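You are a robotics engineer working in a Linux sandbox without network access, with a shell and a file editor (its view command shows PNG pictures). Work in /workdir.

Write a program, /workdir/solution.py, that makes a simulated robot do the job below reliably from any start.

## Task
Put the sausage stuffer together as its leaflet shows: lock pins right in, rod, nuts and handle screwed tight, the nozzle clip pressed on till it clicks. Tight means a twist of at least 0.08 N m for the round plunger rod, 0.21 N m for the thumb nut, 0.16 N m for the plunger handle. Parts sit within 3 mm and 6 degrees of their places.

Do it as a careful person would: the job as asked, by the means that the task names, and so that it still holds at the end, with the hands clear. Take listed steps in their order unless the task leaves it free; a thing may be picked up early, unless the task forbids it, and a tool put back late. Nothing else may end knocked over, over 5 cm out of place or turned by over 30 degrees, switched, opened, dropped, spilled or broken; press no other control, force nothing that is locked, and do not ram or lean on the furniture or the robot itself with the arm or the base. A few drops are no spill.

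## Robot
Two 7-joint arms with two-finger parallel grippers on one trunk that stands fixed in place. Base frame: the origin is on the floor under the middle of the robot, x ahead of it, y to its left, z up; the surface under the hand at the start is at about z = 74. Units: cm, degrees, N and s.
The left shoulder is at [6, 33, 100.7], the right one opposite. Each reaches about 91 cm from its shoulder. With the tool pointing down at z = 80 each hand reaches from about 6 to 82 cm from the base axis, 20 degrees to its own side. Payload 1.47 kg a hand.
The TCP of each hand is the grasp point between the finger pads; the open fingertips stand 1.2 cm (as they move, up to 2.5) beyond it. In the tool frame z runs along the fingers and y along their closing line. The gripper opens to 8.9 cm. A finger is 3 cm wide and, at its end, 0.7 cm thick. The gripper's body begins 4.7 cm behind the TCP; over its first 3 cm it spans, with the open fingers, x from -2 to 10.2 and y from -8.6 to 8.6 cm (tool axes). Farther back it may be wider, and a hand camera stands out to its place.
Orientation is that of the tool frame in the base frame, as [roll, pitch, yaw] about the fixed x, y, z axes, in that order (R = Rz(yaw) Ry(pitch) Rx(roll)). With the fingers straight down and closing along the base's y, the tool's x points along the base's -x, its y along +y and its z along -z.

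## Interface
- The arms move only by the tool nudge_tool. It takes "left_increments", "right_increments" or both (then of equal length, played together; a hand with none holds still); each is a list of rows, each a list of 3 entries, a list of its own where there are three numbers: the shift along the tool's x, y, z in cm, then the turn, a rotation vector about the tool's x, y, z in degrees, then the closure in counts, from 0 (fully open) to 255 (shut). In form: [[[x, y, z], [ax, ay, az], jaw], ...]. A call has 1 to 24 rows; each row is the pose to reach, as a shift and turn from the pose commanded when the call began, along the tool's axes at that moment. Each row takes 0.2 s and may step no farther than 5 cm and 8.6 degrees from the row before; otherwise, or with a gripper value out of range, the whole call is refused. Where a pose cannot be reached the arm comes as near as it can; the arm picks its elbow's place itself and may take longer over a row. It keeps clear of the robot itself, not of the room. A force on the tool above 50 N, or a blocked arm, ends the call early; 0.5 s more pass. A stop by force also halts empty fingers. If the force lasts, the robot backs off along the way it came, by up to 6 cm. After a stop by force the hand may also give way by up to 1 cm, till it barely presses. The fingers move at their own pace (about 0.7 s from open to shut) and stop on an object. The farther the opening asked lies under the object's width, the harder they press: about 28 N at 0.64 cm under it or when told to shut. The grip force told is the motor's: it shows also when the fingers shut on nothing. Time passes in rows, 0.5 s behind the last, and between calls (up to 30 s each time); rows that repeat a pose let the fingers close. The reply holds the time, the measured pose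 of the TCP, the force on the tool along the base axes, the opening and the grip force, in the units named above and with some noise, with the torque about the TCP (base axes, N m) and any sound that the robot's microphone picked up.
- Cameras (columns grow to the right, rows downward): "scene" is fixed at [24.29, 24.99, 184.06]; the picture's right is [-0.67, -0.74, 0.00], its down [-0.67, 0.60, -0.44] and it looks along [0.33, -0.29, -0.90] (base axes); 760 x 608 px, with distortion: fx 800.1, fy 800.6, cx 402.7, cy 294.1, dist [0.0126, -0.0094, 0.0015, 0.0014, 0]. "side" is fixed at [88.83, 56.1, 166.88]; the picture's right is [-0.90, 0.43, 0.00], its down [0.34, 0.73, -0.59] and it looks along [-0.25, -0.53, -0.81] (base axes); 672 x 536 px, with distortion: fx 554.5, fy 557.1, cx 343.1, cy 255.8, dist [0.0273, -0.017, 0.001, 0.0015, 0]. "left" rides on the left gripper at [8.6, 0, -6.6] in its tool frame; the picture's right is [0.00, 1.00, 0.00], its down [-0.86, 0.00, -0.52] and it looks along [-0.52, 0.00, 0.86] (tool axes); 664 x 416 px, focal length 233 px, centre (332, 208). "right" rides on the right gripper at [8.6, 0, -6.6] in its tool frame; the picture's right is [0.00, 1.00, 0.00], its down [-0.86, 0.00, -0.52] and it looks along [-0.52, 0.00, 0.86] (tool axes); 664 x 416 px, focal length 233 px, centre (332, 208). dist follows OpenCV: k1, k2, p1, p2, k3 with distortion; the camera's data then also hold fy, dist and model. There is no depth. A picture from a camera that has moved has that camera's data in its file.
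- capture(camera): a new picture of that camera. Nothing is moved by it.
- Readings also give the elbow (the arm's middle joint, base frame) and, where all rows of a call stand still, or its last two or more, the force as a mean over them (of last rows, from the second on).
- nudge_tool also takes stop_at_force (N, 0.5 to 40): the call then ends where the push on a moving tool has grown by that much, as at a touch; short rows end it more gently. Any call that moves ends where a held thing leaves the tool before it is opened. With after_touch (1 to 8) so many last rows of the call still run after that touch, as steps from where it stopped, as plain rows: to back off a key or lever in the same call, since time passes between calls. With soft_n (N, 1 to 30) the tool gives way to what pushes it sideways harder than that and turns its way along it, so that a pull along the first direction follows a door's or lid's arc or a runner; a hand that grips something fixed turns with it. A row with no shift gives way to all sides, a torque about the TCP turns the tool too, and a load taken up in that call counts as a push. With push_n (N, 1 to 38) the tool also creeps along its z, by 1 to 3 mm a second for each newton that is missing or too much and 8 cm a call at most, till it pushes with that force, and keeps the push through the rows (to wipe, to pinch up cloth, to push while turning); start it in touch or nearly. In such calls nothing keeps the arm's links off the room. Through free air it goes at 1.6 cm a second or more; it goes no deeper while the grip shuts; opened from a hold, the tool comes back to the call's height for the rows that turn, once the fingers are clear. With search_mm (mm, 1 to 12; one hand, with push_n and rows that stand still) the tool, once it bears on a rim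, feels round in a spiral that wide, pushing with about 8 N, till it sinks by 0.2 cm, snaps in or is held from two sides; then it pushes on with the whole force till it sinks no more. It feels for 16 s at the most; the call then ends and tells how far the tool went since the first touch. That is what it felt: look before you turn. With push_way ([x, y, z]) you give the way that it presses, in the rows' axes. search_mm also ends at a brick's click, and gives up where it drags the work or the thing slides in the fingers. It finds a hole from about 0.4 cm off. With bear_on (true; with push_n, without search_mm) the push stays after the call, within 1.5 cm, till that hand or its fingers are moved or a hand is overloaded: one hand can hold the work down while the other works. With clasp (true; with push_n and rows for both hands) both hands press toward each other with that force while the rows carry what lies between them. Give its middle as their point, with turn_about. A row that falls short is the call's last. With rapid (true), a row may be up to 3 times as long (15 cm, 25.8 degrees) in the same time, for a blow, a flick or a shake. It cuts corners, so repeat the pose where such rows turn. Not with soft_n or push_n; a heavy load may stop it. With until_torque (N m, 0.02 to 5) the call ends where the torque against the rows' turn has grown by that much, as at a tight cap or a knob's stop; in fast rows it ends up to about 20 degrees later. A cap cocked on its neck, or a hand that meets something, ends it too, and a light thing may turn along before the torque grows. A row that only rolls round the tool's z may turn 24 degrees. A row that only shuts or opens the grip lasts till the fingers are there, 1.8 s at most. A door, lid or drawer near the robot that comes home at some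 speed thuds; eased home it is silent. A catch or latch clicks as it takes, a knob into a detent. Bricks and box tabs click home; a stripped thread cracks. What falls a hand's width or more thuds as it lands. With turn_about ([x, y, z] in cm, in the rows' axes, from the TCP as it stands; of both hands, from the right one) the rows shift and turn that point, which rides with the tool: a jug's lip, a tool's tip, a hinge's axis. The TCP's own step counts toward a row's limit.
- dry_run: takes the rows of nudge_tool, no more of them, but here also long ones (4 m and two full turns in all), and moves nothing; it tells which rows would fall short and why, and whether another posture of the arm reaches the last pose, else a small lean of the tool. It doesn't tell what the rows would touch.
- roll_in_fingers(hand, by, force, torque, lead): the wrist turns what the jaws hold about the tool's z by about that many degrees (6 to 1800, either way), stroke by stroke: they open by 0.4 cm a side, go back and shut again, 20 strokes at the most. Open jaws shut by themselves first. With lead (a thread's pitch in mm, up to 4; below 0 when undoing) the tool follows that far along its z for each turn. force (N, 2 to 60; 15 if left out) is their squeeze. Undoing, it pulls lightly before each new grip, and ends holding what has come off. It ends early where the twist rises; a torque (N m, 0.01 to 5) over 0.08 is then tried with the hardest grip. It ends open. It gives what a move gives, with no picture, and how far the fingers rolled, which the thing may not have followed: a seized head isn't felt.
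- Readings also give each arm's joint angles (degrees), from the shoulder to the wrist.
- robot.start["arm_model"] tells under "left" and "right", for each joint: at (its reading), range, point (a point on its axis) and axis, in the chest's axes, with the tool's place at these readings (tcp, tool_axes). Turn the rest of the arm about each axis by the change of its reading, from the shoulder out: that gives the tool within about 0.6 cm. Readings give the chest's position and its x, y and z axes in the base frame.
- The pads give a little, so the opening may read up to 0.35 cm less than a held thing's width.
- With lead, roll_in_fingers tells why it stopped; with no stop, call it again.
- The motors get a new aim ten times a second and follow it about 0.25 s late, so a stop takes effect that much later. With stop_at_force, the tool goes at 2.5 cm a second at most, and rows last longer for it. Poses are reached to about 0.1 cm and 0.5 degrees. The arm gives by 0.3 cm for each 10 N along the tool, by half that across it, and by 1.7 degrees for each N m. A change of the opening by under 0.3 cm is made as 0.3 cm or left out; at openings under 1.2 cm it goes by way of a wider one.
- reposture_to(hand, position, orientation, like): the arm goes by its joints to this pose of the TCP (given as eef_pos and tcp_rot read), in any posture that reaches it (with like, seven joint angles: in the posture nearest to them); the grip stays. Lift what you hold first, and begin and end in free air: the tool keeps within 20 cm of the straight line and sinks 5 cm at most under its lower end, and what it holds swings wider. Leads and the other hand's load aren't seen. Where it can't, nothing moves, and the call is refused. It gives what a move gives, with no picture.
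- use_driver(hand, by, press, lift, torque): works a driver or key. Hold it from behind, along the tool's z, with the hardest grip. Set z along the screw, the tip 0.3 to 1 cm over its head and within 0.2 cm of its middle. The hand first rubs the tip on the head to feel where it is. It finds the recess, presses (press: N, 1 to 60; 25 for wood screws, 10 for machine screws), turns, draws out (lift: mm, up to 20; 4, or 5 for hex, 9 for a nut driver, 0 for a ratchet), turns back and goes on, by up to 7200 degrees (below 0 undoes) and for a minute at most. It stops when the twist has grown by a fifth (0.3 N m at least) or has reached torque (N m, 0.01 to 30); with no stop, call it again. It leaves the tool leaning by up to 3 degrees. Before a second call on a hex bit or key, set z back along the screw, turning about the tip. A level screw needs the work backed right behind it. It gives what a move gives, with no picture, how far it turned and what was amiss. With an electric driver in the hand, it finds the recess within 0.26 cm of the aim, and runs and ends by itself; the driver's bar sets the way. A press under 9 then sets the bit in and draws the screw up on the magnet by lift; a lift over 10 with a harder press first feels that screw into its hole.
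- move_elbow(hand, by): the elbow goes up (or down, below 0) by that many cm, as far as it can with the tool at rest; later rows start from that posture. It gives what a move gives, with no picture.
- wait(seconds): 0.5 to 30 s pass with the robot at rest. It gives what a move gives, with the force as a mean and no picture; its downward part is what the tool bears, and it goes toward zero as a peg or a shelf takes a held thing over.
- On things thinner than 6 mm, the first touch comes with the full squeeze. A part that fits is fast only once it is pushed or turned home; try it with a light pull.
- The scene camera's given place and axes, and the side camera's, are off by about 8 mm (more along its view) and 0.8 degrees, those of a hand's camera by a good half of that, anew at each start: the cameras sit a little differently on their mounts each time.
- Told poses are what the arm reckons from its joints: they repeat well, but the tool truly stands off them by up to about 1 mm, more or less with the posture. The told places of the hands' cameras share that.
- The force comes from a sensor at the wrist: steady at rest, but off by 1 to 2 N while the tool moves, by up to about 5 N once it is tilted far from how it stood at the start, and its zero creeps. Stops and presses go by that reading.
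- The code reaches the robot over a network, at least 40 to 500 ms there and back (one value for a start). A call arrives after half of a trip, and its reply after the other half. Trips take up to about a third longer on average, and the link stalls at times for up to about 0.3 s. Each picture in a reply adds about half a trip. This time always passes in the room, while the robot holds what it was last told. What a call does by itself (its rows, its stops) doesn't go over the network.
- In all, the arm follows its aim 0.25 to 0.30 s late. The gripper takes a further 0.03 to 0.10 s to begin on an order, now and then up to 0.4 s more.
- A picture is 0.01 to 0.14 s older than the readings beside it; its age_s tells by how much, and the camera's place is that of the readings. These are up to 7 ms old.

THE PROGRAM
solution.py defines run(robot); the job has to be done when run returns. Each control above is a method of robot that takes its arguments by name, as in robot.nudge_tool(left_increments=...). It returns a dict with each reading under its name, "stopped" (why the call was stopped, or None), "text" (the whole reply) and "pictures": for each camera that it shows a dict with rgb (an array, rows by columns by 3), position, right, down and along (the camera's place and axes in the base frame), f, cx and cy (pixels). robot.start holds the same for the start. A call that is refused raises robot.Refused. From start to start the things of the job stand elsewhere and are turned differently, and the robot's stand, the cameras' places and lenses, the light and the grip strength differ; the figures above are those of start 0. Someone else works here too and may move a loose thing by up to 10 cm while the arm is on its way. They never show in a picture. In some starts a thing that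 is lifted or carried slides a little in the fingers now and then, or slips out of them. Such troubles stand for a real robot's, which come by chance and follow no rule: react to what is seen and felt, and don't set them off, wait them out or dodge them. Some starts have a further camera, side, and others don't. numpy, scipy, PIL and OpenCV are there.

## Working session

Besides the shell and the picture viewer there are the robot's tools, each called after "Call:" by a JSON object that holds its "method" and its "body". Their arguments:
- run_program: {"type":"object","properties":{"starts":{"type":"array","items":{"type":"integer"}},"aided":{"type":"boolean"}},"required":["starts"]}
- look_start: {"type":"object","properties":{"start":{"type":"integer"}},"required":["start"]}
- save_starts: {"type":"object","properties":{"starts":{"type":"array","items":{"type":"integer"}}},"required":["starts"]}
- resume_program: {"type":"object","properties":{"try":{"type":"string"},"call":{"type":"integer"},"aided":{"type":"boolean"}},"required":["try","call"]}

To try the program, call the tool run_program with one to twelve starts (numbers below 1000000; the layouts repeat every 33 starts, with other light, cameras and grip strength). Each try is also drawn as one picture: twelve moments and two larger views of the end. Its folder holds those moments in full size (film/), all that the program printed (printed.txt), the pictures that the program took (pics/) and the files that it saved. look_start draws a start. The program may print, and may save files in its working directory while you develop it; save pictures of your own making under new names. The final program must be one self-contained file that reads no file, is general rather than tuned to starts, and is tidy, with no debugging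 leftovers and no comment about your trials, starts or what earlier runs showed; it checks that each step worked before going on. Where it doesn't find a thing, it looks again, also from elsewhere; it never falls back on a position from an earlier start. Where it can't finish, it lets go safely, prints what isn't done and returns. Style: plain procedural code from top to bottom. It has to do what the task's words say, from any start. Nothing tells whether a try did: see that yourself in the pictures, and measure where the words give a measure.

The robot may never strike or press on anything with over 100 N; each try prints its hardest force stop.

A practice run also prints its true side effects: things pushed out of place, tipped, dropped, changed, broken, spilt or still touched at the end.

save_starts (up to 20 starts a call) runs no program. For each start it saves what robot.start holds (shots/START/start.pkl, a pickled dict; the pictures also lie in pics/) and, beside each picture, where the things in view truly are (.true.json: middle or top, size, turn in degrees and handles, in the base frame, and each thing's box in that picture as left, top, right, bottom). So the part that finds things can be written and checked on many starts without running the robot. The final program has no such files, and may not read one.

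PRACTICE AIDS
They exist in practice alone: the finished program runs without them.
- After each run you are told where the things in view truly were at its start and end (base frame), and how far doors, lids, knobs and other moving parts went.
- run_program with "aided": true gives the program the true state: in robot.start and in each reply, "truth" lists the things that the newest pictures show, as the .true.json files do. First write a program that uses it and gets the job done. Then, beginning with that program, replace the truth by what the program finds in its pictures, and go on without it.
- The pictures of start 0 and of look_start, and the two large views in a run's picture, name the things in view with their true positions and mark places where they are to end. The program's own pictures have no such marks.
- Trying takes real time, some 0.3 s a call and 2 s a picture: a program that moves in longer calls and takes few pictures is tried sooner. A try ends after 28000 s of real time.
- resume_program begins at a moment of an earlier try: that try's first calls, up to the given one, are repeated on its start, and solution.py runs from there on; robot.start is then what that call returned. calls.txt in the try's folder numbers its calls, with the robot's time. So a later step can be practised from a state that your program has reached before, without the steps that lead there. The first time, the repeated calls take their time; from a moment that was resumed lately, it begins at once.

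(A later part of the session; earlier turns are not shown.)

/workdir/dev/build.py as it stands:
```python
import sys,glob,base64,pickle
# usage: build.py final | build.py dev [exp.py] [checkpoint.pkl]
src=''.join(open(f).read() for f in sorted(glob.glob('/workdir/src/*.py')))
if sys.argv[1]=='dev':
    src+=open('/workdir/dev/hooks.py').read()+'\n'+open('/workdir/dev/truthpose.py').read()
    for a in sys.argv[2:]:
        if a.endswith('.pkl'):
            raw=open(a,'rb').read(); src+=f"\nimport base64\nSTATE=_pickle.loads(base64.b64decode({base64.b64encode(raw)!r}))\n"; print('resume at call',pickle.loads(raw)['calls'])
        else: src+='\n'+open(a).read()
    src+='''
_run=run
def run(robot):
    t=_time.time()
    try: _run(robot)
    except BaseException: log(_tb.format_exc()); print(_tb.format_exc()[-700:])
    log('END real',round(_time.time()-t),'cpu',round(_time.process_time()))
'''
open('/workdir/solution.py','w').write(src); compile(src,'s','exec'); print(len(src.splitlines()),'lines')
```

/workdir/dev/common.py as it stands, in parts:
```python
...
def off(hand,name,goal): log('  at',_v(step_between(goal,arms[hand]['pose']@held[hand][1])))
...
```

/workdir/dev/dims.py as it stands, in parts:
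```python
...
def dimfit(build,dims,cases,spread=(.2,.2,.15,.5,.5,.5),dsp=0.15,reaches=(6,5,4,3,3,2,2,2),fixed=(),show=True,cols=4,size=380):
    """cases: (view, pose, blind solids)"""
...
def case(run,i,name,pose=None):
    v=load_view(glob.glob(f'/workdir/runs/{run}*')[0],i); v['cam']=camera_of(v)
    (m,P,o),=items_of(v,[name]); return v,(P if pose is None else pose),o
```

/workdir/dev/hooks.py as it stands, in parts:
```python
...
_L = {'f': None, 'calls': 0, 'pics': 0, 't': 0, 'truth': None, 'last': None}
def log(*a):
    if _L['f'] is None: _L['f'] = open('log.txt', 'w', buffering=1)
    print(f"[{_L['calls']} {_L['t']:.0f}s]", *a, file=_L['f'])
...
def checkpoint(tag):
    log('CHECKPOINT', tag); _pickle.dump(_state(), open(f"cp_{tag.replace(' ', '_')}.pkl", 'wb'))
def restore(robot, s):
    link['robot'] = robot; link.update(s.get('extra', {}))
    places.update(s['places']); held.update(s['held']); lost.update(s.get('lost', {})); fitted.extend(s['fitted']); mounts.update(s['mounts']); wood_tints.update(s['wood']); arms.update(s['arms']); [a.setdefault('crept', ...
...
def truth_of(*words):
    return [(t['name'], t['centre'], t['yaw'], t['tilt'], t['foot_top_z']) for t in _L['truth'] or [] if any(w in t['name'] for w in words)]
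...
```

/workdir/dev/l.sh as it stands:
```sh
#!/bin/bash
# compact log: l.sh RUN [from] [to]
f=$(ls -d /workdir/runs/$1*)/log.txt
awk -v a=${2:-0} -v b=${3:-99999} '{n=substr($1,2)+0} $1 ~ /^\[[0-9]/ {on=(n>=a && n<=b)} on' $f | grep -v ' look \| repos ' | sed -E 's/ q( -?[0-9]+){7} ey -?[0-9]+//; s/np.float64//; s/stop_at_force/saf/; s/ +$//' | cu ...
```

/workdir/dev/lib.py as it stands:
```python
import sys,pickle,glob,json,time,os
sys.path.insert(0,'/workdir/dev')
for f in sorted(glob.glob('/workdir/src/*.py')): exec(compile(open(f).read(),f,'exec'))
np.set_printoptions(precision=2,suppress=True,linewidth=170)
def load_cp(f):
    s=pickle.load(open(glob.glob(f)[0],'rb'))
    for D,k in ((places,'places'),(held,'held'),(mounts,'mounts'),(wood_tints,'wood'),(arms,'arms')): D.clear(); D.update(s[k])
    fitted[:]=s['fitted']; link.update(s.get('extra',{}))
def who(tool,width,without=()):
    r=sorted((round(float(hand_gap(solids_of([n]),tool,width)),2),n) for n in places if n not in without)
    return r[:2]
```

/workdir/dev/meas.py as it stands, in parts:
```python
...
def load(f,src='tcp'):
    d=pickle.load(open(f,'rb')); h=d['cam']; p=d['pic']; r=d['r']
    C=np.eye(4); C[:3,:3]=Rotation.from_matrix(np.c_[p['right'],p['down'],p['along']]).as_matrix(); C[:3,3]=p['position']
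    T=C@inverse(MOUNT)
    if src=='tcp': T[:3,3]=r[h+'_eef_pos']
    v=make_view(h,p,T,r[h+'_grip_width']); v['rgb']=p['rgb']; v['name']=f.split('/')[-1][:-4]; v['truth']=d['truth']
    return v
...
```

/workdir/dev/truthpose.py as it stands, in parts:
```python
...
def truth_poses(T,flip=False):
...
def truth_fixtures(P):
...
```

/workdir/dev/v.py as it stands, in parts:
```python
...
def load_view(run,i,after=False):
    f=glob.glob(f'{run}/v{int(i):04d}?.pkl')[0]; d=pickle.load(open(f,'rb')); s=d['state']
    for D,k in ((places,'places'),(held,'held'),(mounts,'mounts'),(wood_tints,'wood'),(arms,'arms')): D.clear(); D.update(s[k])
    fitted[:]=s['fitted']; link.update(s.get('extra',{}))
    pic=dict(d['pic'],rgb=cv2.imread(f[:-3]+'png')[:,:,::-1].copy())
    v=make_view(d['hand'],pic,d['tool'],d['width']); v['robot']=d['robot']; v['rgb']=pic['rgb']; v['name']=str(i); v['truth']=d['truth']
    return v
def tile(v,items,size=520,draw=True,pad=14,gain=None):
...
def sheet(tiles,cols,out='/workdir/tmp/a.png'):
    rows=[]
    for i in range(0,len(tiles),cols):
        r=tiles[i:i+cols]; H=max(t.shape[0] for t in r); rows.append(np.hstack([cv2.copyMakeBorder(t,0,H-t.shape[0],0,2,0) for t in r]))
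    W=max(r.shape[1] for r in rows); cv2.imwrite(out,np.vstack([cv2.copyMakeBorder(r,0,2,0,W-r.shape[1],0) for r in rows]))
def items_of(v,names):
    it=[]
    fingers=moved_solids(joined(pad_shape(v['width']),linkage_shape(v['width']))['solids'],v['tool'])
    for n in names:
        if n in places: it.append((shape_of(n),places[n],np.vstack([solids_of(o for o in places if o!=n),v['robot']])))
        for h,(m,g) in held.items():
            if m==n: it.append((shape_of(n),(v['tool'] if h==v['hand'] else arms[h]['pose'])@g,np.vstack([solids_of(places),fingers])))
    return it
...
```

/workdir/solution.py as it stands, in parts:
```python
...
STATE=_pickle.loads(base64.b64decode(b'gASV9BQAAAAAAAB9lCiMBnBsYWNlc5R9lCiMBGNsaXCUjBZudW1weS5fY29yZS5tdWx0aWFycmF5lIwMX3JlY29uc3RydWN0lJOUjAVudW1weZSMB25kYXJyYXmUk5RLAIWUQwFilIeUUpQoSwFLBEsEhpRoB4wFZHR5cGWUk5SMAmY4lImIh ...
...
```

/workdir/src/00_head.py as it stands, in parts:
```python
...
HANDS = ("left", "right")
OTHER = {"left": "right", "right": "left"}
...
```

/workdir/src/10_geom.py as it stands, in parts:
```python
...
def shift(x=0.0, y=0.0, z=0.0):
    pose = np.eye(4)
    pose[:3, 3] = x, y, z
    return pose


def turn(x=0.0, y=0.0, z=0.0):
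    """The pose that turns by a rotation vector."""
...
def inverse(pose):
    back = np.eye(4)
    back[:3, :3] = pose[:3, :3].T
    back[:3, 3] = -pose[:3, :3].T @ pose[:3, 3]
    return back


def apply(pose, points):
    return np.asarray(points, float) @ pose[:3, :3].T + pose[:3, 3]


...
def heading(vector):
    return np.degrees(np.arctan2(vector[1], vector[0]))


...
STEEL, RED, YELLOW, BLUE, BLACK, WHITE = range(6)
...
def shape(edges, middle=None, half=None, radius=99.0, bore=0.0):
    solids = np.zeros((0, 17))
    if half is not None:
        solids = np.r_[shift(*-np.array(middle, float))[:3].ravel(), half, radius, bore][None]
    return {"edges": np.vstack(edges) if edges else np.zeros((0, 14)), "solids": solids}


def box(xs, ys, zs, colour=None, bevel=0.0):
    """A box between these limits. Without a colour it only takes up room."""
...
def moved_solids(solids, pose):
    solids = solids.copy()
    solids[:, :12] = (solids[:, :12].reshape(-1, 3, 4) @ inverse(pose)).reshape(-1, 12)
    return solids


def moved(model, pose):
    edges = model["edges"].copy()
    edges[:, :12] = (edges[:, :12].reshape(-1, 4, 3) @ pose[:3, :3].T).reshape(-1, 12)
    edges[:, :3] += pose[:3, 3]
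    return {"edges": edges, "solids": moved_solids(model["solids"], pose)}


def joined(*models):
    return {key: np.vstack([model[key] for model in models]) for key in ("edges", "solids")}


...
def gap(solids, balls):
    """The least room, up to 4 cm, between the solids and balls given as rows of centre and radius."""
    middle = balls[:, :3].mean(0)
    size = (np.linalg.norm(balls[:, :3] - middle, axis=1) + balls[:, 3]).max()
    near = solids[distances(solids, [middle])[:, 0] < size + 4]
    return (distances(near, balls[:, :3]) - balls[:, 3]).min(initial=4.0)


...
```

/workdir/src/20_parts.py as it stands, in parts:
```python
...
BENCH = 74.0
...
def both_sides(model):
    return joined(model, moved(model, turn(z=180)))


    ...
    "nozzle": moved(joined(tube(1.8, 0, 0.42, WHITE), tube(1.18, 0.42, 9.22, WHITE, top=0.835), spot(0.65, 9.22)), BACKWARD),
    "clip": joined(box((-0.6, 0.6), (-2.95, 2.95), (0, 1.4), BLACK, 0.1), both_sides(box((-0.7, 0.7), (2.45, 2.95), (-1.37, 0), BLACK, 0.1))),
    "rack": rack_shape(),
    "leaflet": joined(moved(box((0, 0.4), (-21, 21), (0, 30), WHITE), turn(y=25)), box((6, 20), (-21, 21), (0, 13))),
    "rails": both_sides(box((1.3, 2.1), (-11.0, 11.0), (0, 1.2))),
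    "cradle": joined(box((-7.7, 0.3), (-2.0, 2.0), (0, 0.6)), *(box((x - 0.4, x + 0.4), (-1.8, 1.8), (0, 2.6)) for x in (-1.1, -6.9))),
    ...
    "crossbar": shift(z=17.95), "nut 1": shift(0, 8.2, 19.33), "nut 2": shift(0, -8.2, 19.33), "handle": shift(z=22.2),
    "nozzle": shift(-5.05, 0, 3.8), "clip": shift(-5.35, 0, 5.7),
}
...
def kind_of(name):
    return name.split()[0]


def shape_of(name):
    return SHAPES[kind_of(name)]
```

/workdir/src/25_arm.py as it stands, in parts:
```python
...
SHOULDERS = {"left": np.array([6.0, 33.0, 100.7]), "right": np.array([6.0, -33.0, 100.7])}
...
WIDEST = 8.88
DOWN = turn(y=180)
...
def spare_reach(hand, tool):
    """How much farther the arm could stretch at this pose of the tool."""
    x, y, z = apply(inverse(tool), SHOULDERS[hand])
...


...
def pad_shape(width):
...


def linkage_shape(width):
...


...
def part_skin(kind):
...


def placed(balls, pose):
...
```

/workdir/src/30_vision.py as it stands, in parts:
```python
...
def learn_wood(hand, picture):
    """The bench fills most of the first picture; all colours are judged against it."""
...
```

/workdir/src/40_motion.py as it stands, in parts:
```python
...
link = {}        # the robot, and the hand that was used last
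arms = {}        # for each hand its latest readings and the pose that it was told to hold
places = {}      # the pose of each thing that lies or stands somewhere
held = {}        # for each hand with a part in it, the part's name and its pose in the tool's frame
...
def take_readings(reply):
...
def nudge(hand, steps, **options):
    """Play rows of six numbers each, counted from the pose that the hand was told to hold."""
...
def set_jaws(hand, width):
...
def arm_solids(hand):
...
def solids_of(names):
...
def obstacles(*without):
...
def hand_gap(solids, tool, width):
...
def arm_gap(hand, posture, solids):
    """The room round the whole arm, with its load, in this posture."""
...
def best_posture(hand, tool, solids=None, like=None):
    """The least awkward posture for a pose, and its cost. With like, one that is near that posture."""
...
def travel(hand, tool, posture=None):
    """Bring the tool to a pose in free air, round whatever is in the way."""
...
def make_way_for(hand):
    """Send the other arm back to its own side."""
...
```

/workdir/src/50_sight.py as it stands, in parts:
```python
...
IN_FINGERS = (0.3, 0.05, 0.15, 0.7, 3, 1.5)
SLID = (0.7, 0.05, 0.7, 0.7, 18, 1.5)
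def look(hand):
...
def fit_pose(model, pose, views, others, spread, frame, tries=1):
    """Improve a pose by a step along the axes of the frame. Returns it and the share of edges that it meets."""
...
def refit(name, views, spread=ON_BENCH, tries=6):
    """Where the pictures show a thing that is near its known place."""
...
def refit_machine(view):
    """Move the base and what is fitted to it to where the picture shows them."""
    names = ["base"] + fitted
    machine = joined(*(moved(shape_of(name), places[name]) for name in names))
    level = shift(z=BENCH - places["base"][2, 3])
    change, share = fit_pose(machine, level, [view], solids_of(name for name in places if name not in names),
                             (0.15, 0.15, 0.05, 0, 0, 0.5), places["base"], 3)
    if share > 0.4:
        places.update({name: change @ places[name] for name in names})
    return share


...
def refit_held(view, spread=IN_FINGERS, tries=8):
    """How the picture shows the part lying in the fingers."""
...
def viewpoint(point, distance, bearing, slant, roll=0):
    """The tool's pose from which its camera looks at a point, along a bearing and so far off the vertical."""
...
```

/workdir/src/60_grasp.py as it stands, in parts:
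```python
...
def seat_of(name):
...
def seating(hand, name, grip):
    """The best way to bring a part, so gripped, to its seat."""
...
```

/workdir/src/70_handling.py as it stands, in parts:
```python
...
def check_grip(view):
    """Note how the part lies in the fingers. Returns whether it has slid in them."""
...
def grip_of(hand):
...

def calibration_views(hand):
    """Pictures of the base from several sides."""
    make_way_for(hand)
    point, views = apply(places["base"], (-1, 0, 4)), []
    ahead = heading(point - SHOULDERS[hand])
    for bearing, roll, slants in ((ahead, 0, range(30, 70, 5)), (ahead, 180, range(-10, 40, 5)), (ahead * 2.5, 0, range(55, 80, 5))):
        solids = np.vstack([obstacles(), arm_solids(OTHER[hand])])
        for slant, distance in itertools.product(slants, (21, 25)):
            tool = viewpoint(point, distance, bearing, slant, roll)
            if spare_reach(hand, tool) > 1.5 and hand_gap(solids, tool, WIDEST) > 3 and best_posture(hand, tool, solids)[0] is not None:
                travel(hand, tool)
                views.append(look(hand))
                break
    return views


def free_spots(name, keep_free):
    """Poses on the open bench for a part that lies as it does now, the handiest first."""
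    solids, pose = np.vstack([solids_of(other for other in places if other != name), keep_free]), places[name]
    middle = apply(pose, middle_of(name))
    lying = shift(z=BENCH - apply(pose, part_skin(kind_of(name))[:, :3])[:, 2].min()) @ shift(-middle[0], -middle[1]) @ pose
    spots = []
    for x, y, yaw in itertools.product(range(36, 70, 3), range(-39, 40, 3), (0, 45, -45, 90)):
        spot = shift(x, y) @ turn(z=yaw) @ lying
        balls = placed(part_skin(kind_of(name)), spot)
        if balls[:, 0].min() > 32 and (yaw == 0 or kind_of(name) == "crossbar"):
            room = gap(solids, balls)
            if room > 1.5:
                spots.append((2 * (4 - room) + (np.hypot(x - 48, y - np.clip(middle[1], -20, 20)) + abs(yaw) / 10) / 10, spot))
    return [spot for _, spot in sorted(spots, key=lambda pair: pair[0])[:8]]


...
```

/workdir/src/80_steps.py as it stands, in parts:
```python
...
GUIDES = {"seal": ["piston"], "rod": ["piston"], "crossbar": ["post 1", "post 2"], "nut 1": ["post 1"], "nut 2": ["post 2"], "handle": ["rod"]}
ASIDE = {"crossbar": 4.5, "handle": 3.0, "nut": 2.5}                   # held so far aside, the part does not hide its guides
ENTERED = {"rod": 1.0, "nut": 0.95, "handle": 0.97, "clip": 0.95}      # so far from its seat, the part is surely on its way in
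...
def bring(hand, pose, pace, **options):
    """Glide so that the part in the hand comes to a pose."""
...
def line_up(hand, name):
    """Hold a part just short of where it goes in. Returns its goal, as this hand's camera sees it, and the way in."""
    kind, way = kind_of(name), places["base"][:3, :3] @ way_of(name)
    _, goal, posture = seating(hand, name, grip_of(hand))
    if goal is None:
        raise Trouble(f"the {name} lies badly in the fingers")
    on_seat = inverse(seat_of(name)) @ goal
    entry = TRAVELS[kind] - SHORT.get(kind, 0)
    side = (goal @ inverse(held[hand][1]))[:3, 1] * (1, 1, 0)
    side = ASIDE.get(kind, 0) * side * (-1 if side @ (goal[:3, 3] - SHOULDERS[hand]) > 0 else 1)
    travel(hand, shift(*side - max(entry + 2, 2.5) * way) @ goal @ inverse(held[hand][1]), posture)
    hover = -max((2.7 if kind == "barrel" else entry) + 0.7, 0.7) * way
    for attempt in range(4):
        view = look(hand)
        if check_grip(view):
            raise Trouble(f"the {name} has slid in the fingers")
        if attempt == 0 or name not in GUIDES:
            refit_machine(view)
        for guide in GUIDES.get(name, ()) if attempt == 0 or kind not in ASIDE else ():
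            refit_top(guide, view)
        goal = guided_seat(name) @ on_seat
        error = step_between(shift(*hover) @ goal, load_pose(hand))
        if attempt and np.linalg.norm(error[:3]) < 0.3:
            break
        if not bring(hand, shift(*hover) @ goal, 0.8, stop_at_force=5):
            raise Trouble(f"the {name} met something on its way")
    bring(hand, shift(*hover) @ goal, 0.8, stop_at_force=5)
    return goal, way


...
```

```bash
cd /workdir; python3 dev/v.py 032 "530 535 536" 3 420 clip; cp tmp/a.png tmp/b.png;  python3 dev/v.py 032 "530 535 527" 3 420 clip,nozzle raw; python3 -c "
import cv2,numpy as np
a,b=cv2.imread('/workdir/tmp/a.png'),cv2.imread('/workdir/tmp/b.png'); W=max(a.shape[1],b.shape[1])
cv2.imwrite('/workdir/tmp/a.png',np.vstack([cv2.copyMakeBorder(x,0,0,0,W-x.shape[1],0) for x in (b,a)]))"
```

```text
(no output)
```

View /workdir/tmp/a.png

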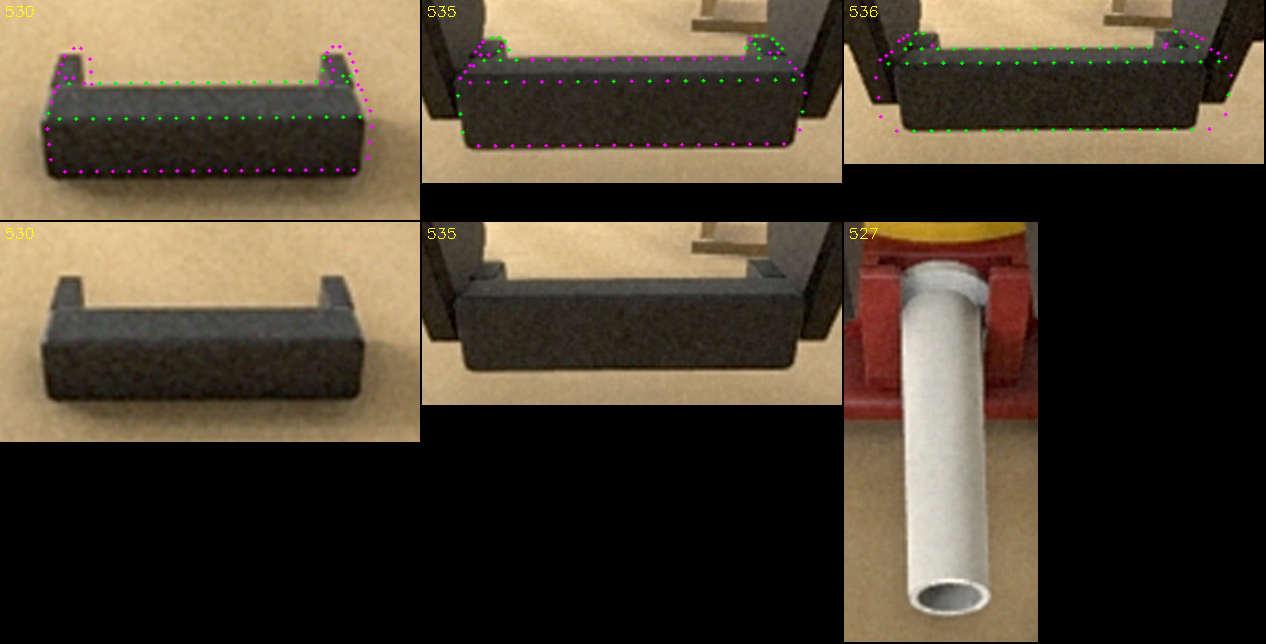

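```bash
cd /workdir; cat dev/dims.py | head -40; cat > tmp/w2.py <<'E'
import sys; sys.argv=['x']
exec(open('/workdir/dev/v.py').read().split("if __name__")[0])
from scipy.optimize import minimize
run='runs/032_start8'
def mk(p):
    bx,bh,lx,ll,li,bev,L=p
    return joined(box((-bx,bx),(-L,L),(0,bh),BLACK,bev),both_sides(box((-lx,lx),(li,L),(-ll,0),BLACK,bev)))
v1=load_view(run,530); P1=places['clip']; O1=solids_of(n for n in places if n!='clip')
v2=load_view(run,535); g=held['left'][1]; 
fing=moved_solids(joined(pad_shape(v2['width']),linkage_shape(v2['width']))['solids'],v2['tool']); O2=solids_of(places)
def sc(p):
    m=mk(p)
    a,s1=fit_pose(m,P1,[v1],O1,(0.5,0.5,0.06,0,0,5),shift(*apply(P1,(0,0,0))),3)
    b,s2=fit_pose(m,v2['tool']@g,[dict(v2,robot=fing)],O2,IN_FINGERS,v2['tool']@shift(z=1.3),3)
    return s1,s2,a,b
for bx in (0.6,0.65,0.7,0.75):
  for bh in (1.2,1.3,1.4,1.5):
    print(bx,bh,[tuple(np.round(sc((bx,bh,0.7,2.77-bh,li,bev,2.95))[:2],2).tolist()) for li in (2.45,) for bev in (0.05,0.1,0.15)])
E
python3 tmp/w2.py; python3 - <<'E'
import json,glob
for t in json.load(open(glob.glob('/workdir/shots/8/pics/*scene.true.json')[0]))['things']:
    if 'clip' in t['name']: print(t)
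E
```

```text
# fit shape dimensions on logged views: each view gets its own free pose of the part
__name__='x'; exec(open('/workdir/dev/v.py').read())
def dimfit(build,dims,cases,spread=(.2,.2,.15,.5,.5,.5),dsp=0.15,reaches=(6,5,4,3,3,2,2,2),fixed=(),show=True,cols=4,size=380):
    """cases: (view, pose, blind solids)"""
    keys=[k for k in dims if k not in fixed]; nk=len(keys); n=nk+6*len(cases); x=np.zeros(n)
    sp=np.r_[np.full(nk,dsp),np.tile(spread,len(cases))]+1e-5
    dd=lambda x:{**dims,**{k:dims[k]+x[i] for i,k in enumerate(keys)}}
    for reach in reaches:
        m=build(dd(x)); ds={}
        for i in range(nk):
            for eps in (1e-4,-1e-4):
                y=x.copy(); y[i]+=eps; m2=build(dd(y))
                if m2['edges'].shape==m['edges'].shape: ds[i]=(m2['edges']-m['edges'])/eps; break
        J=[];R=[];W=[];E=m['edges']
        for ci,(v,P0,blind) in enumerate(cases):
            o=nk+6*ci; P=stepped(P0,x[o:o+6]); C=v['cam']; e=outline(v,m,P,blind,C)
            if len(e['points'])<4: continue
            idx=np.array([np.argmin(abs(np.linalg.norm(E[:,:3]-p,axis=1)-E[:,12])+abs(((p-E[:,:3])*E[:,3:6]).sum(1))) for p in e['points']])
            miss,cl=match_edges(v,e,reach); j=np.zeros((len(miss),n))
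            f=lambda P,pts:((pixels_of(v,apply(inverse(C)@P,pts))-e['pixels'])*e['normals']).sum(1)/1e-3
            for k in range(6): y=x[o:o+6].copy(); y[k]+=1e-3; j[:,o+k]=f(stepped(P0,y),e['points'])
            off=unit(e['points']-E[idx,:3])
            for i,dE in ds.items(): j[:,i]=f(P,e['points']+1e-3*(dE[idx,:3]+dE[idx,12:13]*off))
            J.append(j);R.append(miss);W.append(cl**2)
        J=np.vstack(J);R=np.hstack(R);W=np.hstack(W);st=np.zeros(n)
        for sc in np.linspace(reach,max(.5,reach/5),5):
            t=W/(1+((R-J@st)/sc)**2)**2; st=np.linalg.solve((J.T*t)@J+np.diag(sp**-2),J.T@(t*R)-x/sp**2)
        x+=st
    res=R-J@st; print('inl',round(np.mean((abs(res)<1)&(W>.06)),3),{k:round(float(v),3) for k,v in dd(x).items()})
    print('pose offsets mean',x[nk:].reshape(-1,6).mean(0),'sd',x[nk:].reshape(-1,6).std(0))
    if show:
        T=[]
        for ci,(v,P0,blind) in enumerate(cases[:12]):
            mounts[v['hand']]=inverse(v['tool'])@v['cam']; T.append(tile(v,[(build(dd(x)),stepped(P0,x[nk+6*ci:][:6]),blind)],size))
        sheet(T,cols)
    return dd(x)
def case(run,i,name,pose=None):
    v=load_view(glob.glob(f'/workdir/runs/{run}*')[0],i); v['cam']=camera_of(v)
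    (m,P,o),=items_of(v,[name]); return v,(P if pose is None else pose),o
0.6 1.2 [(0.65, 0.55), (0.68, 0.56), (0.71, 0.48)]
0.6 1.3 [(0.67, 0.54), (0.69, 0.53), (0.71, 0.49)]
0.6 1.4 [(0.79, 0.55), (0.7, 0.54), (0.73, 0.51)]
0.6 1.5 [(0.79, 0.61), (0.79, 0.54), (0.96, 0.48)]
0.65 1.2 [(0.89, 0.63), (0.8, 0.48), (0.72, 0.48)]
0.65 1.3 [(0.91, 0.76), (0.92, 0.64), (0.83, 0.58)]
0.65 1.4 [(0.87, 0.74), (0.85, 0.76), (0.99, 0.79)]
0.65 1.5 [(0.8, 0.71), (0.8, 0.73), (0.99, 0.77)]
0.7 1.2 [(0.92, 0.82), (0.93, 0.81), (0.96, 0.8)]
0.7 1.3 [(0.92, 0.8), (0.95, 0.8), (0.98, 0.78)]
0.7 1.4 [(0.76, 0.72), (0.89, 0.79), (0.98, 0.76)]
0.7 1.5 [(0.69, 0.61), (0.73, 0.65), (0.86, 0.65)]
0.75 1.2 [(0.82, 0.55), (0.9, 0.65), (0.96, 0.66)]
0.75 1.3 [(0.72, 0.48), (0.87, 0.53), (0.94, 0.52)]
0.75 1.4 [(0.61, 0.47), (0.74, 0.52), (0.68, 0.52)]
0.75 1.5 [(0.5, 0.49), (0.61, 0.5), (0.68, 0.49)]
{'name': 'nozzle clip', 'centre': [40.8, 20.2, 74.7], 'size': [5.9, 1.4, 2.8], 'yaw': -23.0, 'tilt': 90, 'foot_top_z': [74.0, 75.4], 'box': [259, 434, 279, 471]}
```

```bash
cd /workdir; cat > tmp/w2.py <<'E'
import sys; sys.argv=['x']
exec(open('/workdir/dev/dims.py').read())
def mk(d): return joined(box((-d['bx'],d['bx']),(-d['L'],d['L']),(0,d['bh']),BLACK,d['bev']),both_sides(box((-d['lx'],d['lx']),(d['li'],d['L']),(-d['ll'],0),BLACK,d['lbev'])))
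cases=[case('032',530,'clip'),case('032',535,'clip')]
d=dimfit(mk,dict(bx=0.69,L=2.95,bh=1.35,bev=0.13,lx=0.69,li=2.45,ll=1.42,lbev=0.1),cases,fixed=('L',),cols=2,size=600)
E
python3 tmp/w2.py
```

```text
inl 0.925 {'bx': 0.684, 'L': 2.95, 'bh': 1.373, 'bev': 0.144, 'lx': 0.652, 'li': 2.492, 'll': 1.394, 'lbev': 0.028}
pose offsets mean [-0.06  0.06  0.03 -0.03 -0.01 -0.03] sd [0.04 0.05 0.03 0.02 0.01 0.  ]
```

View /workdir/tmp/a.png

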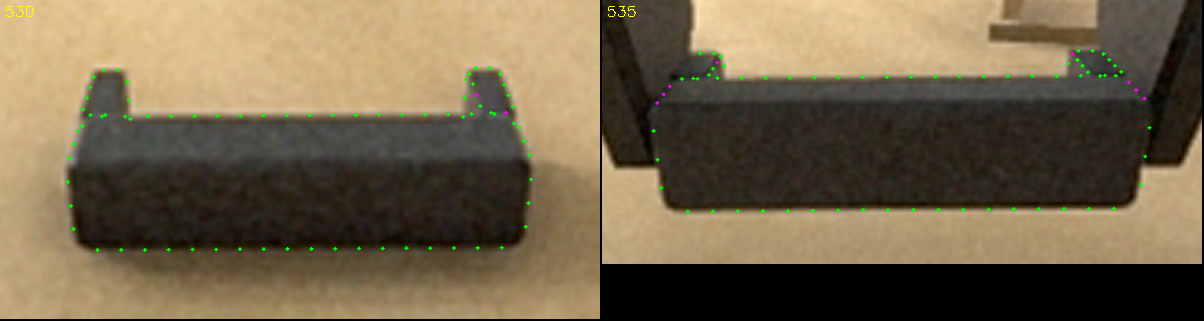

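```bash
cd /workdir; python3 - <<'E'
def sub(f,a,b):
    s=open(f).read(); assert s.count(a)==1,(f,a,s.count(a)); open(f,'w').write(s.replace(a,b))
sub('src/20_parts.py','joined(box((-0.6, 0.6), (-2.95, 2.95), (0, 1.4), BLACK, 0.1), both_sides(box((-0.7, 0.7), (2.45, 2.95), (-1.37, 0), BLACK, 0.1)))',
 'joined(box((-0.69, 0.69), (-2.95, 2.95), (0, 1.38), BLACK, 0.14), both_sides(box((-0.66, 0.66), (2.49, 2.95), (-1.39, 0), BLACK)))')
E
cat > tmp/w3.py <<'E'
import sys; sys.argv=['x']
exec(open('/workdir/dev/v.py').read().split("if __name__")[0])
v=load_view('runs/032_start8',535); hand='left'; name='clip'
print(check_grip(v), refit_held(v)[1], refit_held(v,SLID,40)[1])
c,goal,q=seating(hand,name,grip_of(hand)); print(c,q)
solids=np.vstack([obstacles(),arm_solids('right')])
for up in (0,1,2,3.4):
    t=shift(z=up)@goal@inverse(held[hand][1]); e=best_posture(hand,t,solids,q)[0]
    print(up,t[:3,3],t[:3,2],who(t,5.88),None if e is None else arm_gap(hand,e,solids), sorted((round(gap(solids_of([n]),placed(part_skin('clip'),t@held[hand][1])),2),n) for n in places)[:2])
print(places['base'][:3,3],places['barrel'][:3,3])
E
python3 tmp/w3.py
```

```text
False 0.8361497254682452 0.8319164565390386
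2.059297228550391 [ 35.26  50.7   25.53 113.24  61.77 -65.9  -28.  ]
0 [53.12 -0.83 80.14] [ 0.84 -0.01 -0.52] [(0.4, 'base'), (0.63, 'gasket')] -0.3599190167788464 [(np.float64(-0.16), 'gasket'), (np.float64(-0.05), 'base')]
1 [53.12 -0.83 81.14] [ 0.84 -0.01 -0.52] [(0.42, 'base'), (0.95, 'gasket')] -0.3005209577842999 [(np.float64(-0.04), 'base'), (np.float64(0.07), 'barrel')]
2 [53.12 -0.83 82.14] [ 0.84 -0.01 -0.52] [(0.52, 'base'), (1.0, 'barrel')] -0.13285871777111602 [(np.float64(0.07), 'barrel'), (np.float64(0.25), 'gasket')]
3.4 [53.12 -0.83 83.54] [ 0.84 -0.01 -0.52] [(1.01, 'barrel'), (1.46, 'seal')] -0.1041542005728262 [(np.float64(0.06), 'barrel'), (np.float64(0.41), 'seal')]
[60.41 -0.97 73.9 ] [60.36 -0.89 80.65]
```

```bash
cd /workdir; cat > tmp/w3.py <<'E'
import sys; sys.argv=['x']
exec(open('/workdir/dev/v.py').read().split("if __name__")[0])
T=[]
for i in (520,524,527):
    v=load_view('runs/032_start8',i); old=dict(places)
    print(i,'before',places['base'][:3,3],heading(places['base'][:3,0]), [(n,(places[n]-seat_of(n))[:3,3].round(2).tolist()) for n in fitted if abs((places[n]-seat_of(n))[:3,3]).max()>0.05] if i==520 else '')
    s=refit_machine(v); print('  machine',places['base'][:3,3],round(heading(places['base'][:3,0]),1),round(s,2))
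    if i!=524: T.append(tile(v,items_of(v,['base']+fitted),760))
    places.update(old); places['base'][2,3]=74
    for sp in (0.0,0.05):
        p,s=refit('base',[v],(0.3,0.3,sp,0,0,0.7)); print('  base only',p[:3,3],round(heading(p[:3,0]),1),round(s,2))
sheet(T,2)
E
python3 tmp/w3.py
```

```text
520 before [60.67 -0.96 73.94] -0.31005520912495593 [('rod', [0.05, -0.07, 0.01]), ('handle', [0.05, -0.07, -0.0])]
  machine [60.64 -0.96 73.94] -0.9 0.74
  base only [60.6  -0.95 74.  ] -0.5 0.78
  base only [60.64 -0.94 73.96] -0.4 0.84
524 before [60.64 -0.96 73.94] -0.8807828575140936 
  machine [60.49 -0.9  73.89] -1.4 0.54
  base only [60.59 -0.91 74.  ] -1.4 0.59
  base only [60.64 -0.9  73.95] -1.3 0.64
527 before [60.64 -0.96 73.94] -0.8807828575140936 
  machine [60.41 -0.97 73.9 ] -0.4 0.68
  base only [60.54 -1.   74.  ] -0.5 0.59
  base only [60.59 -0.98 73.94] -0.3 0.63
```

View /workdir/tmp/a.png

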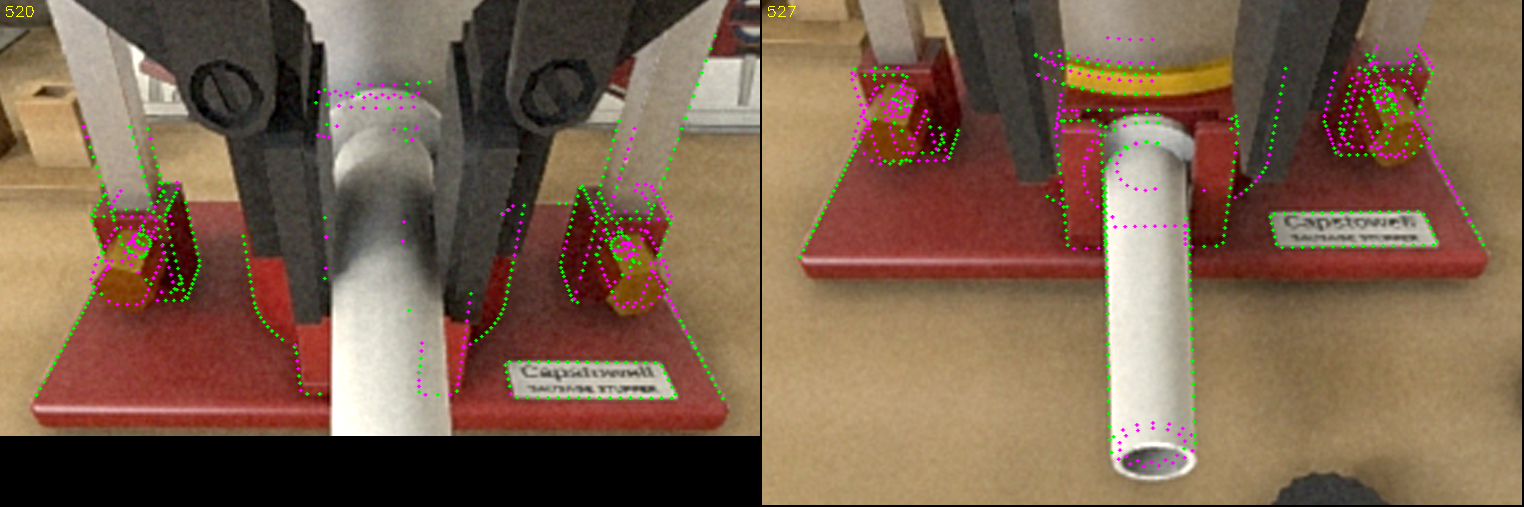

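```bash
cd /workdir; cat > dev/sub.py <<'E'
def sub(f,a,b):
    f='/workdir/'+f; s=open(f).read(); assert s.count(a)==1,(f,a[:60],s.count(a)); open(f,'w').write(s.replace(a,b))
E
python3 - <<'E'
exec(open('dev/sub.py').read())
sub('src/50_sight.py','''    names = ["base"] + fitted
    machine = joined(*(moved(shape_of(name), places[name]) for name in names))
''','''    names = [name for name in ["base"] + fitted if kind_of(name) in ("base", "gasket", "barrel", "post")]
    machine = joined(*(moved(shape_of(name), places[name]) for name in names))
''')
sub('src/50_sight.py','''change @ places[name] for name in names})''','''change @ places[name] for name in ["base"] + fitted})''')
sub('src/20_parts.py','"clip": shift(-5.35, 0, 5.7)','"clip": shift(-5.45, 0, 5.7)')
sub('src/80_steps.py','''    side = ASIDE.get(kind, 0) * side * (-1 if side @ (goal[:3, 3] - SHOULDERS[hand]) > 0 else 1)
''','''    side = places["base"][:3, 0] if kind == "clip" else side
    side = ASIDE.get(kind, 0) * side * (-1 if side @ (goal[:3, 3] - SHOULDERS[hand]) > 0 else 1)
''')
sub('src/80_steps.py','ASIDE = {"crossbar": 4.5, "handle": 3.0, "nut": 2.5}                   # held so far aside, the part does not hide its guides','ASIDE = {"crossbar": 4.5, "handle": 3.0, "nut": 2.5, "clip": 1.8}      # held so far aside, the part does not hide where it goes')
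E
cat > dev/exp2.py <<'E'
def run(robot):
    restore(robot,STATE); hand='left'; name='clip'
    places['base']=shift(60.6,-0.95,74)@turn(z=0); places.update({n:seat_of(n) for n in fitted})
    held[hand]=name,STATE['held'][hand][1]
    v=look(hand); check_grip(v)
    goal,way=line_up(hand,name); checkpoint('clip_over')
    for f in (3,8,14,22):
        bring(hand,shift(z=-1.5)@goal,0.15,stop_at_force=max(2,f-arms[hand]['force'][2])); nudge(hand,[np.zeros(6)]*3); off(hand,name,goal); look(hand); log(truth_of('clip','base'))
E
python3 - <<'E'
import pickle
s=pickle.load(open('runs/032_start8/cp_clip_held.pkl','rb')); s['held']=pickle.load(open('runs/032_start8/v0535l.pkl','rb'))['state']['held']; pickle.dump(s,open('runs/032_start8/cp_clip_held.pkl','wb'))
E
python3 dev/build.py dev dev/common.py dev/exp2.py runs/032_start8/cp_clip_held.pkl
```

```text
resume at call 535
1738 lines
```

Call:
{"method": "resume_program", "body": {"try": "032_start8", "call": 535, "aided": true}}

```text
start 8: the program ran to its end; ended at 823 s after 23 calls; force stops 0; side effects: stuffer clip is still touched; picture: runs/033_start8/film.png
truly, at the start (base frame, cm): stuffer base middle [64.7, -1.8, 77.7], turned -88.0 degrees; yellow gasket middle [46.8, -21.9, 75.5], turned -89.0 degrees; white piston middle [77.7, -36.5, 76.3], turned 137.0 degrees; blue seal middle [47.0, -33.4, 75.6], turned -89.0 degrees; steel barrel middle [72.5, -21.4, 79.0], turned -95.0 degrees; square post middle [73.2, 25.0, 84.3], turned -92.0 degrees; lock pin middle [51.5, 10.1, 74.8], turned -97.0 degrees; square post middle [72.9, 15.0, 84.3], turned -92.0 degrees; lock pin middle [50.0, 2.2, 74.8], turned -73.0 degrees; red crossbar middle [62.6, -26.7, 74.7], turned -93.0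 degrees; white nozzle middle [54.0, 35.0, 76.8], turned -125.0 degrees; thumb nut middle [45.6, -4.8, 74.9], turned 36.0 degrees; thumb nut middle [49.8, -12.8, 74.9], turned -94.0 degrees; round plunger rod middle [73.0, 20.0, 81.1], turned -92.0 degrees; plunger handle middle [64.7, 18.5, 75.1], turned -76.0 degrees; nozzle clip middle [40.8, 20.2, 74.7], turned -23.0 degrees
truly, at the end (base frame, cm): stuffer base middle [60.7, -0.9, 77.7], turned -89.0 degrees; yellow gasket middle [60.6, -0.8, 80.3], turned -166.0 degrees; white piston middle [60.7, -0.9, 83.7], turned 132.0 degrees; blue seal middle [60.8, -0.9, 82.8], turned -10.0 degrees; steel barrel middle [60.8, -0.9, 85.6], turned -79.0 degrees; square post middle [60.6, 7.3, 85.0], turned -89.0 degrees; lock pin middle [59.8, 7.3, 77.6], turned -92.0 degrees; square post middle [60.8, -9.1, 85.0], turned -89.0 degrees; lock pin middle [60.0, -9.0, 77.6], turned -87.0 degrees; red crossbar middle [60.6, -1.0, 92.7], turned 91.0 degrees; white nozzle middle [51.0, -0.9, 77.6], turned -89.0 degrees; thumb nut middle [45.6, -4.8, 74.9], turned 36.0 degrees; thumb nut middle [49.8, -12.8, 74.9], turned -94.0 degrees; round plunger rod middle [60.7, -0.9, 91.2], turned 44.0 degrees; plunger handle middle [60.7, -0.9, 97.9], turned 106.0 degrees; nozzle clip middle [55.2, -0.9, 79.8], turned 90.0 degrees
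```

```bash
cd /workdir; W=330 dev/l.sh 033 | sed 's/the commanded pose now lies[^[]*//; s/\["stopped in row.*"\]//' | tail -50
```

```text
[536 0s] held clip change -0.01 0.01 0.04 0.03 0.56 0.13 share 0.84
[537 0s] REFUSED reposture_to it found no way there; nothing moved
[539 798s] REFUSED reposture_to it found no way there; nothing moved
[543 803s] held clip change 0.02 0.01 0.01 0.03 -0.43 -0.19 share 0.77
[543 803s] held clip change 0.01 0.01 0.02 0.02 -0.60 -0.22 share 0.77
[543 803s] machine moved 0.04 -0.07 -0.04 0.00 0.00 0.04 share 0.85
[544 805s] nudge l 3r j255 {'saf': 5} 52.94 -1.02 82.09 | 179.4 -59.9 0.3 F -0.4 -0.1 -0.3 T 0.02 -0.05 0.03 w 5.88 28.4
[545 805s] held clip change 0.00 -0.00 -0.01 -0.02 0.37 0.05 share 0.72
[545 805s] held clip change 0.01 0.00 -0.02 -0.02 0.22 0.04 share 0.73
[545 805s] machine moved 0.01 0.02 -0.00 0.00 -0.00 0.06 share 0.83
[546 808s] nudge l 1r j255 {'saf': 5} 53.11 -1.03 82.20 | 179.7 -59.4 0.6 F -0.2 -0.1 -0.5 T 0.02 -0.05 0.02 w 5.88 27.9
[546 808s] lined up clip err -0.04 0.03 2.14 0.15 -0.09 0.27 [('nozzle clip', [55.1, -1.0, 81.8], 90.0, 0, [80.4, 83.3])]
[546 808s] CHECKPOINT clip_over
[547 811s] nudge l 24r j255 {'saf': (3.5)} 53.04 -1.02 80.29 | 179.7 -59.4 0.6 F -0.7 -0.3 -0.5 T 0.03 -0.04 0.05 w 5.88 28.2  STOP row 15 (left hand): force as was asked; ["stopped in row 15 (left hand): the force on the tool changed by as much as was asked;
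[548 812s] nudge l 3r j255  53.02 -0.98 80.30 | 179.7 -59.4 0.5 F -1.1 -1.7 -0.3 T 0.03 -0.01 0.01 w 5.88 27.8
[548 812s]   at 0.05 -0.02 0.24 0.15 -0.09 0.17
[549 812s] [('stuffer base', [60.7, -0.9, 77.7], -89.0, 0, [74.0, 81.4]), ('nozzle clip', [55.2, -0.9, 80.0], 90.0, 1, [78.6, 81.5])]
[550 814s] nudge l 12r j255 {'saf': (8.3)} 53.02 -0.98 80.14 | 180.0 -60.1 0.1 F -1.4 -0.8 0.7 T 0.05 -0.05 0.05 w 5.88 27.8  STOP row 6 (left hand): force as was asked; ["stopped in row 6 (left hand): the force on the tool changed by as much as was asked; t
[551 816s] nudge l 3r j255  53.04 -1.02 80.17 | -179.8 -59.6 -0.1 F -2.6 -0.2 0.3 T 0.04 -0.04 0.08 w 5.88 27.7
[551 816s]   at 0.02 0.03 0.12 -0.10 0.11 0.00
[552 816s] [('stuffer base', [60.7, -0.9, 77.7], -89.0, 0, [74.0, 81.4]), ('nozzle clip', [55.2, -0.9, 79.9], 90.0, 0, [78.5, 81.3])]
[553 818s] nudge l 11r j255 {'saf': (13.7)} 53.03 -1.02 80.14 | -179.7 -59.9 -0.2 F -1.4 0.2 0.3 T 0.03 -0.07 0.05 w 5.88 28.1  STOP row 7 (left hand): force as was asked; ["stopped in row 7 (left hand): the force on the tool changed by as much as was asked;
[554 819s] nudge l 3r j255  53.03 -1.03 80.16 | 179.6 -59.6 0.4 F -0.8 -0.1 2.5 T 0.05 -0.14 0.05 w 5.88 27.5
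[554 819s]   at 0.03 0.04 0.11 0.20 0.11 -0.01
[555 819s] [('stuffer base', [60.7, -0.9, 77.7], -89.0, 0, [74.0, 81.4]), ('nozzle clip', [55.2, -1.0, 79.9], 90.0, 1, [78.5, 81.3])]
[556 822s] nudge l 11r j255 {'saf': (19.5)} 53.01 -1.02 80.02 | -179.9 -59.9 0.1 F -2.6 1.1 1.0 T 0.15 -0.28 0.01 w 5.88 27.9  STOP row 10 (left hand): force as was asked; ['heard: snap', "stopped in row 10 (left hand): the force on the tool changed by as muc
[557 823s] nudge l 3r j255  53.01 -1.02 80.05 | -179.7 -59.1 -0.1 F -3.2 1.5 3.1 T 0.25 -0.22 -0.02 w 5.92 28.0
[557 823s]   at 0.06 0.02 -0.02 -0.15 -0.39 0.09
[558 823s] [('stuffer base', [60.7, -0.9, 77.7], -89.0, 0, [74.0, 81.4]), ('nozzle clip', [55.2, -0.9, 79.8], 90.0, 0, [78.4, 81.2])]
[558 823s] END real 73 cpu 3
```

```bash
cd /workdir; python3 - <<'E'
exec(open('dev/sub.py').read())
sub('src/20_parts.py','"clip": shift(-5.45, 0, 5.7)','"clip": shift(-5.48, 0, 5.76)')
sub('src/20_parts.py','''    "rails": both''','''    "unknown": joined(box((28, 100), (-54, 54), (0, 22)), box((74, 100), (-35, 35), (0, 32))),
    "rails": both''')
s=open('src/70_handling.py').read()
a=s.index('def calibration_views'); b=s.index('def free_spots')
open('src/70_handling.py','w').write(s[:a]+s[b:])
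open('src/65_survey.py','w').write('''

# ---------------------------------------------------------------- looking round

def look_from(hand, tools):
    """Take a picture from the first of these poses that the hand can get to. Returns a list of it, or an empty one."""
    solids = np.vstack([obstacles(), arm_solids(OTHER[hand])])
    for tool in tools:
        if spare_reach(hand, tool) > 1.5 and hand_gap(solids, tool, WIDEST) > 3 and best_posture(hand, tool, solids)[0] is not None:
            travel(hand, tool)
            return [look(hand)]
    return []


def bench_views(hand):
    """Pictures of a hand's half of the bench."""
    make_way_for(hand)
    set_jaws(hand, WIDEST)
    views = []
    for x, y, tilt in ((39, 12, 0), (56, 13, 15), (57, 34, 15), (39, 34, 0)):
        place = shift(x, y * np.sign(SHOULDERS[hand][1]), 102)
        views += look_from(hand, (shift(-back, 0, up) @ place @ turn(y=-tilt) @ DOWN for back, up in ((0, 0), (0, 4), (4, 8), (10, 8))))
    return views


def close_views(hand, point):
    """Pictures of a place from several sides."""
    make_way_for(hand)
    ahead, views = heading(point - SHOULDERS[hand]), []
    for bearing, roll, slants in ((ahead, 0, range(30, 70, 5)), (ahead, 180, range(-10, 40, 5)), (ahead * 2.5, 0, range(55, 80, 5))):
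        views += look_from(hand, (viewpoint(point, distance, bearing, slant, roll) for slant in slants for distance in (21, 25)))
    return views
''')
E
cat > dev/exp2.py <<'E'
def run(robot):
    link['robot']=robot; take_readings(robot.start); _L['truth']=robot.start['truth']
    for h in HANDS: learn_wood(h,robot.start['pictures'][h])
    places['unknown']=shift(z=BENCH)
    V=bench_views('left')+bench_views('right'); del places['unknown']
    P=truth_poses(robot.start['truth']); 
    for v in V: pass
    places.update(P); places.update(truth_fixtures(P))
    W=close_views('right',apply(places['base'],(-1,0,4)))+close_views('left',apply(places['base'],(-1,0,4)))
    log(len(V),len(W))
E
python3 dev/build.py dev dev/exp2.py
```

```text
1687 lines
```

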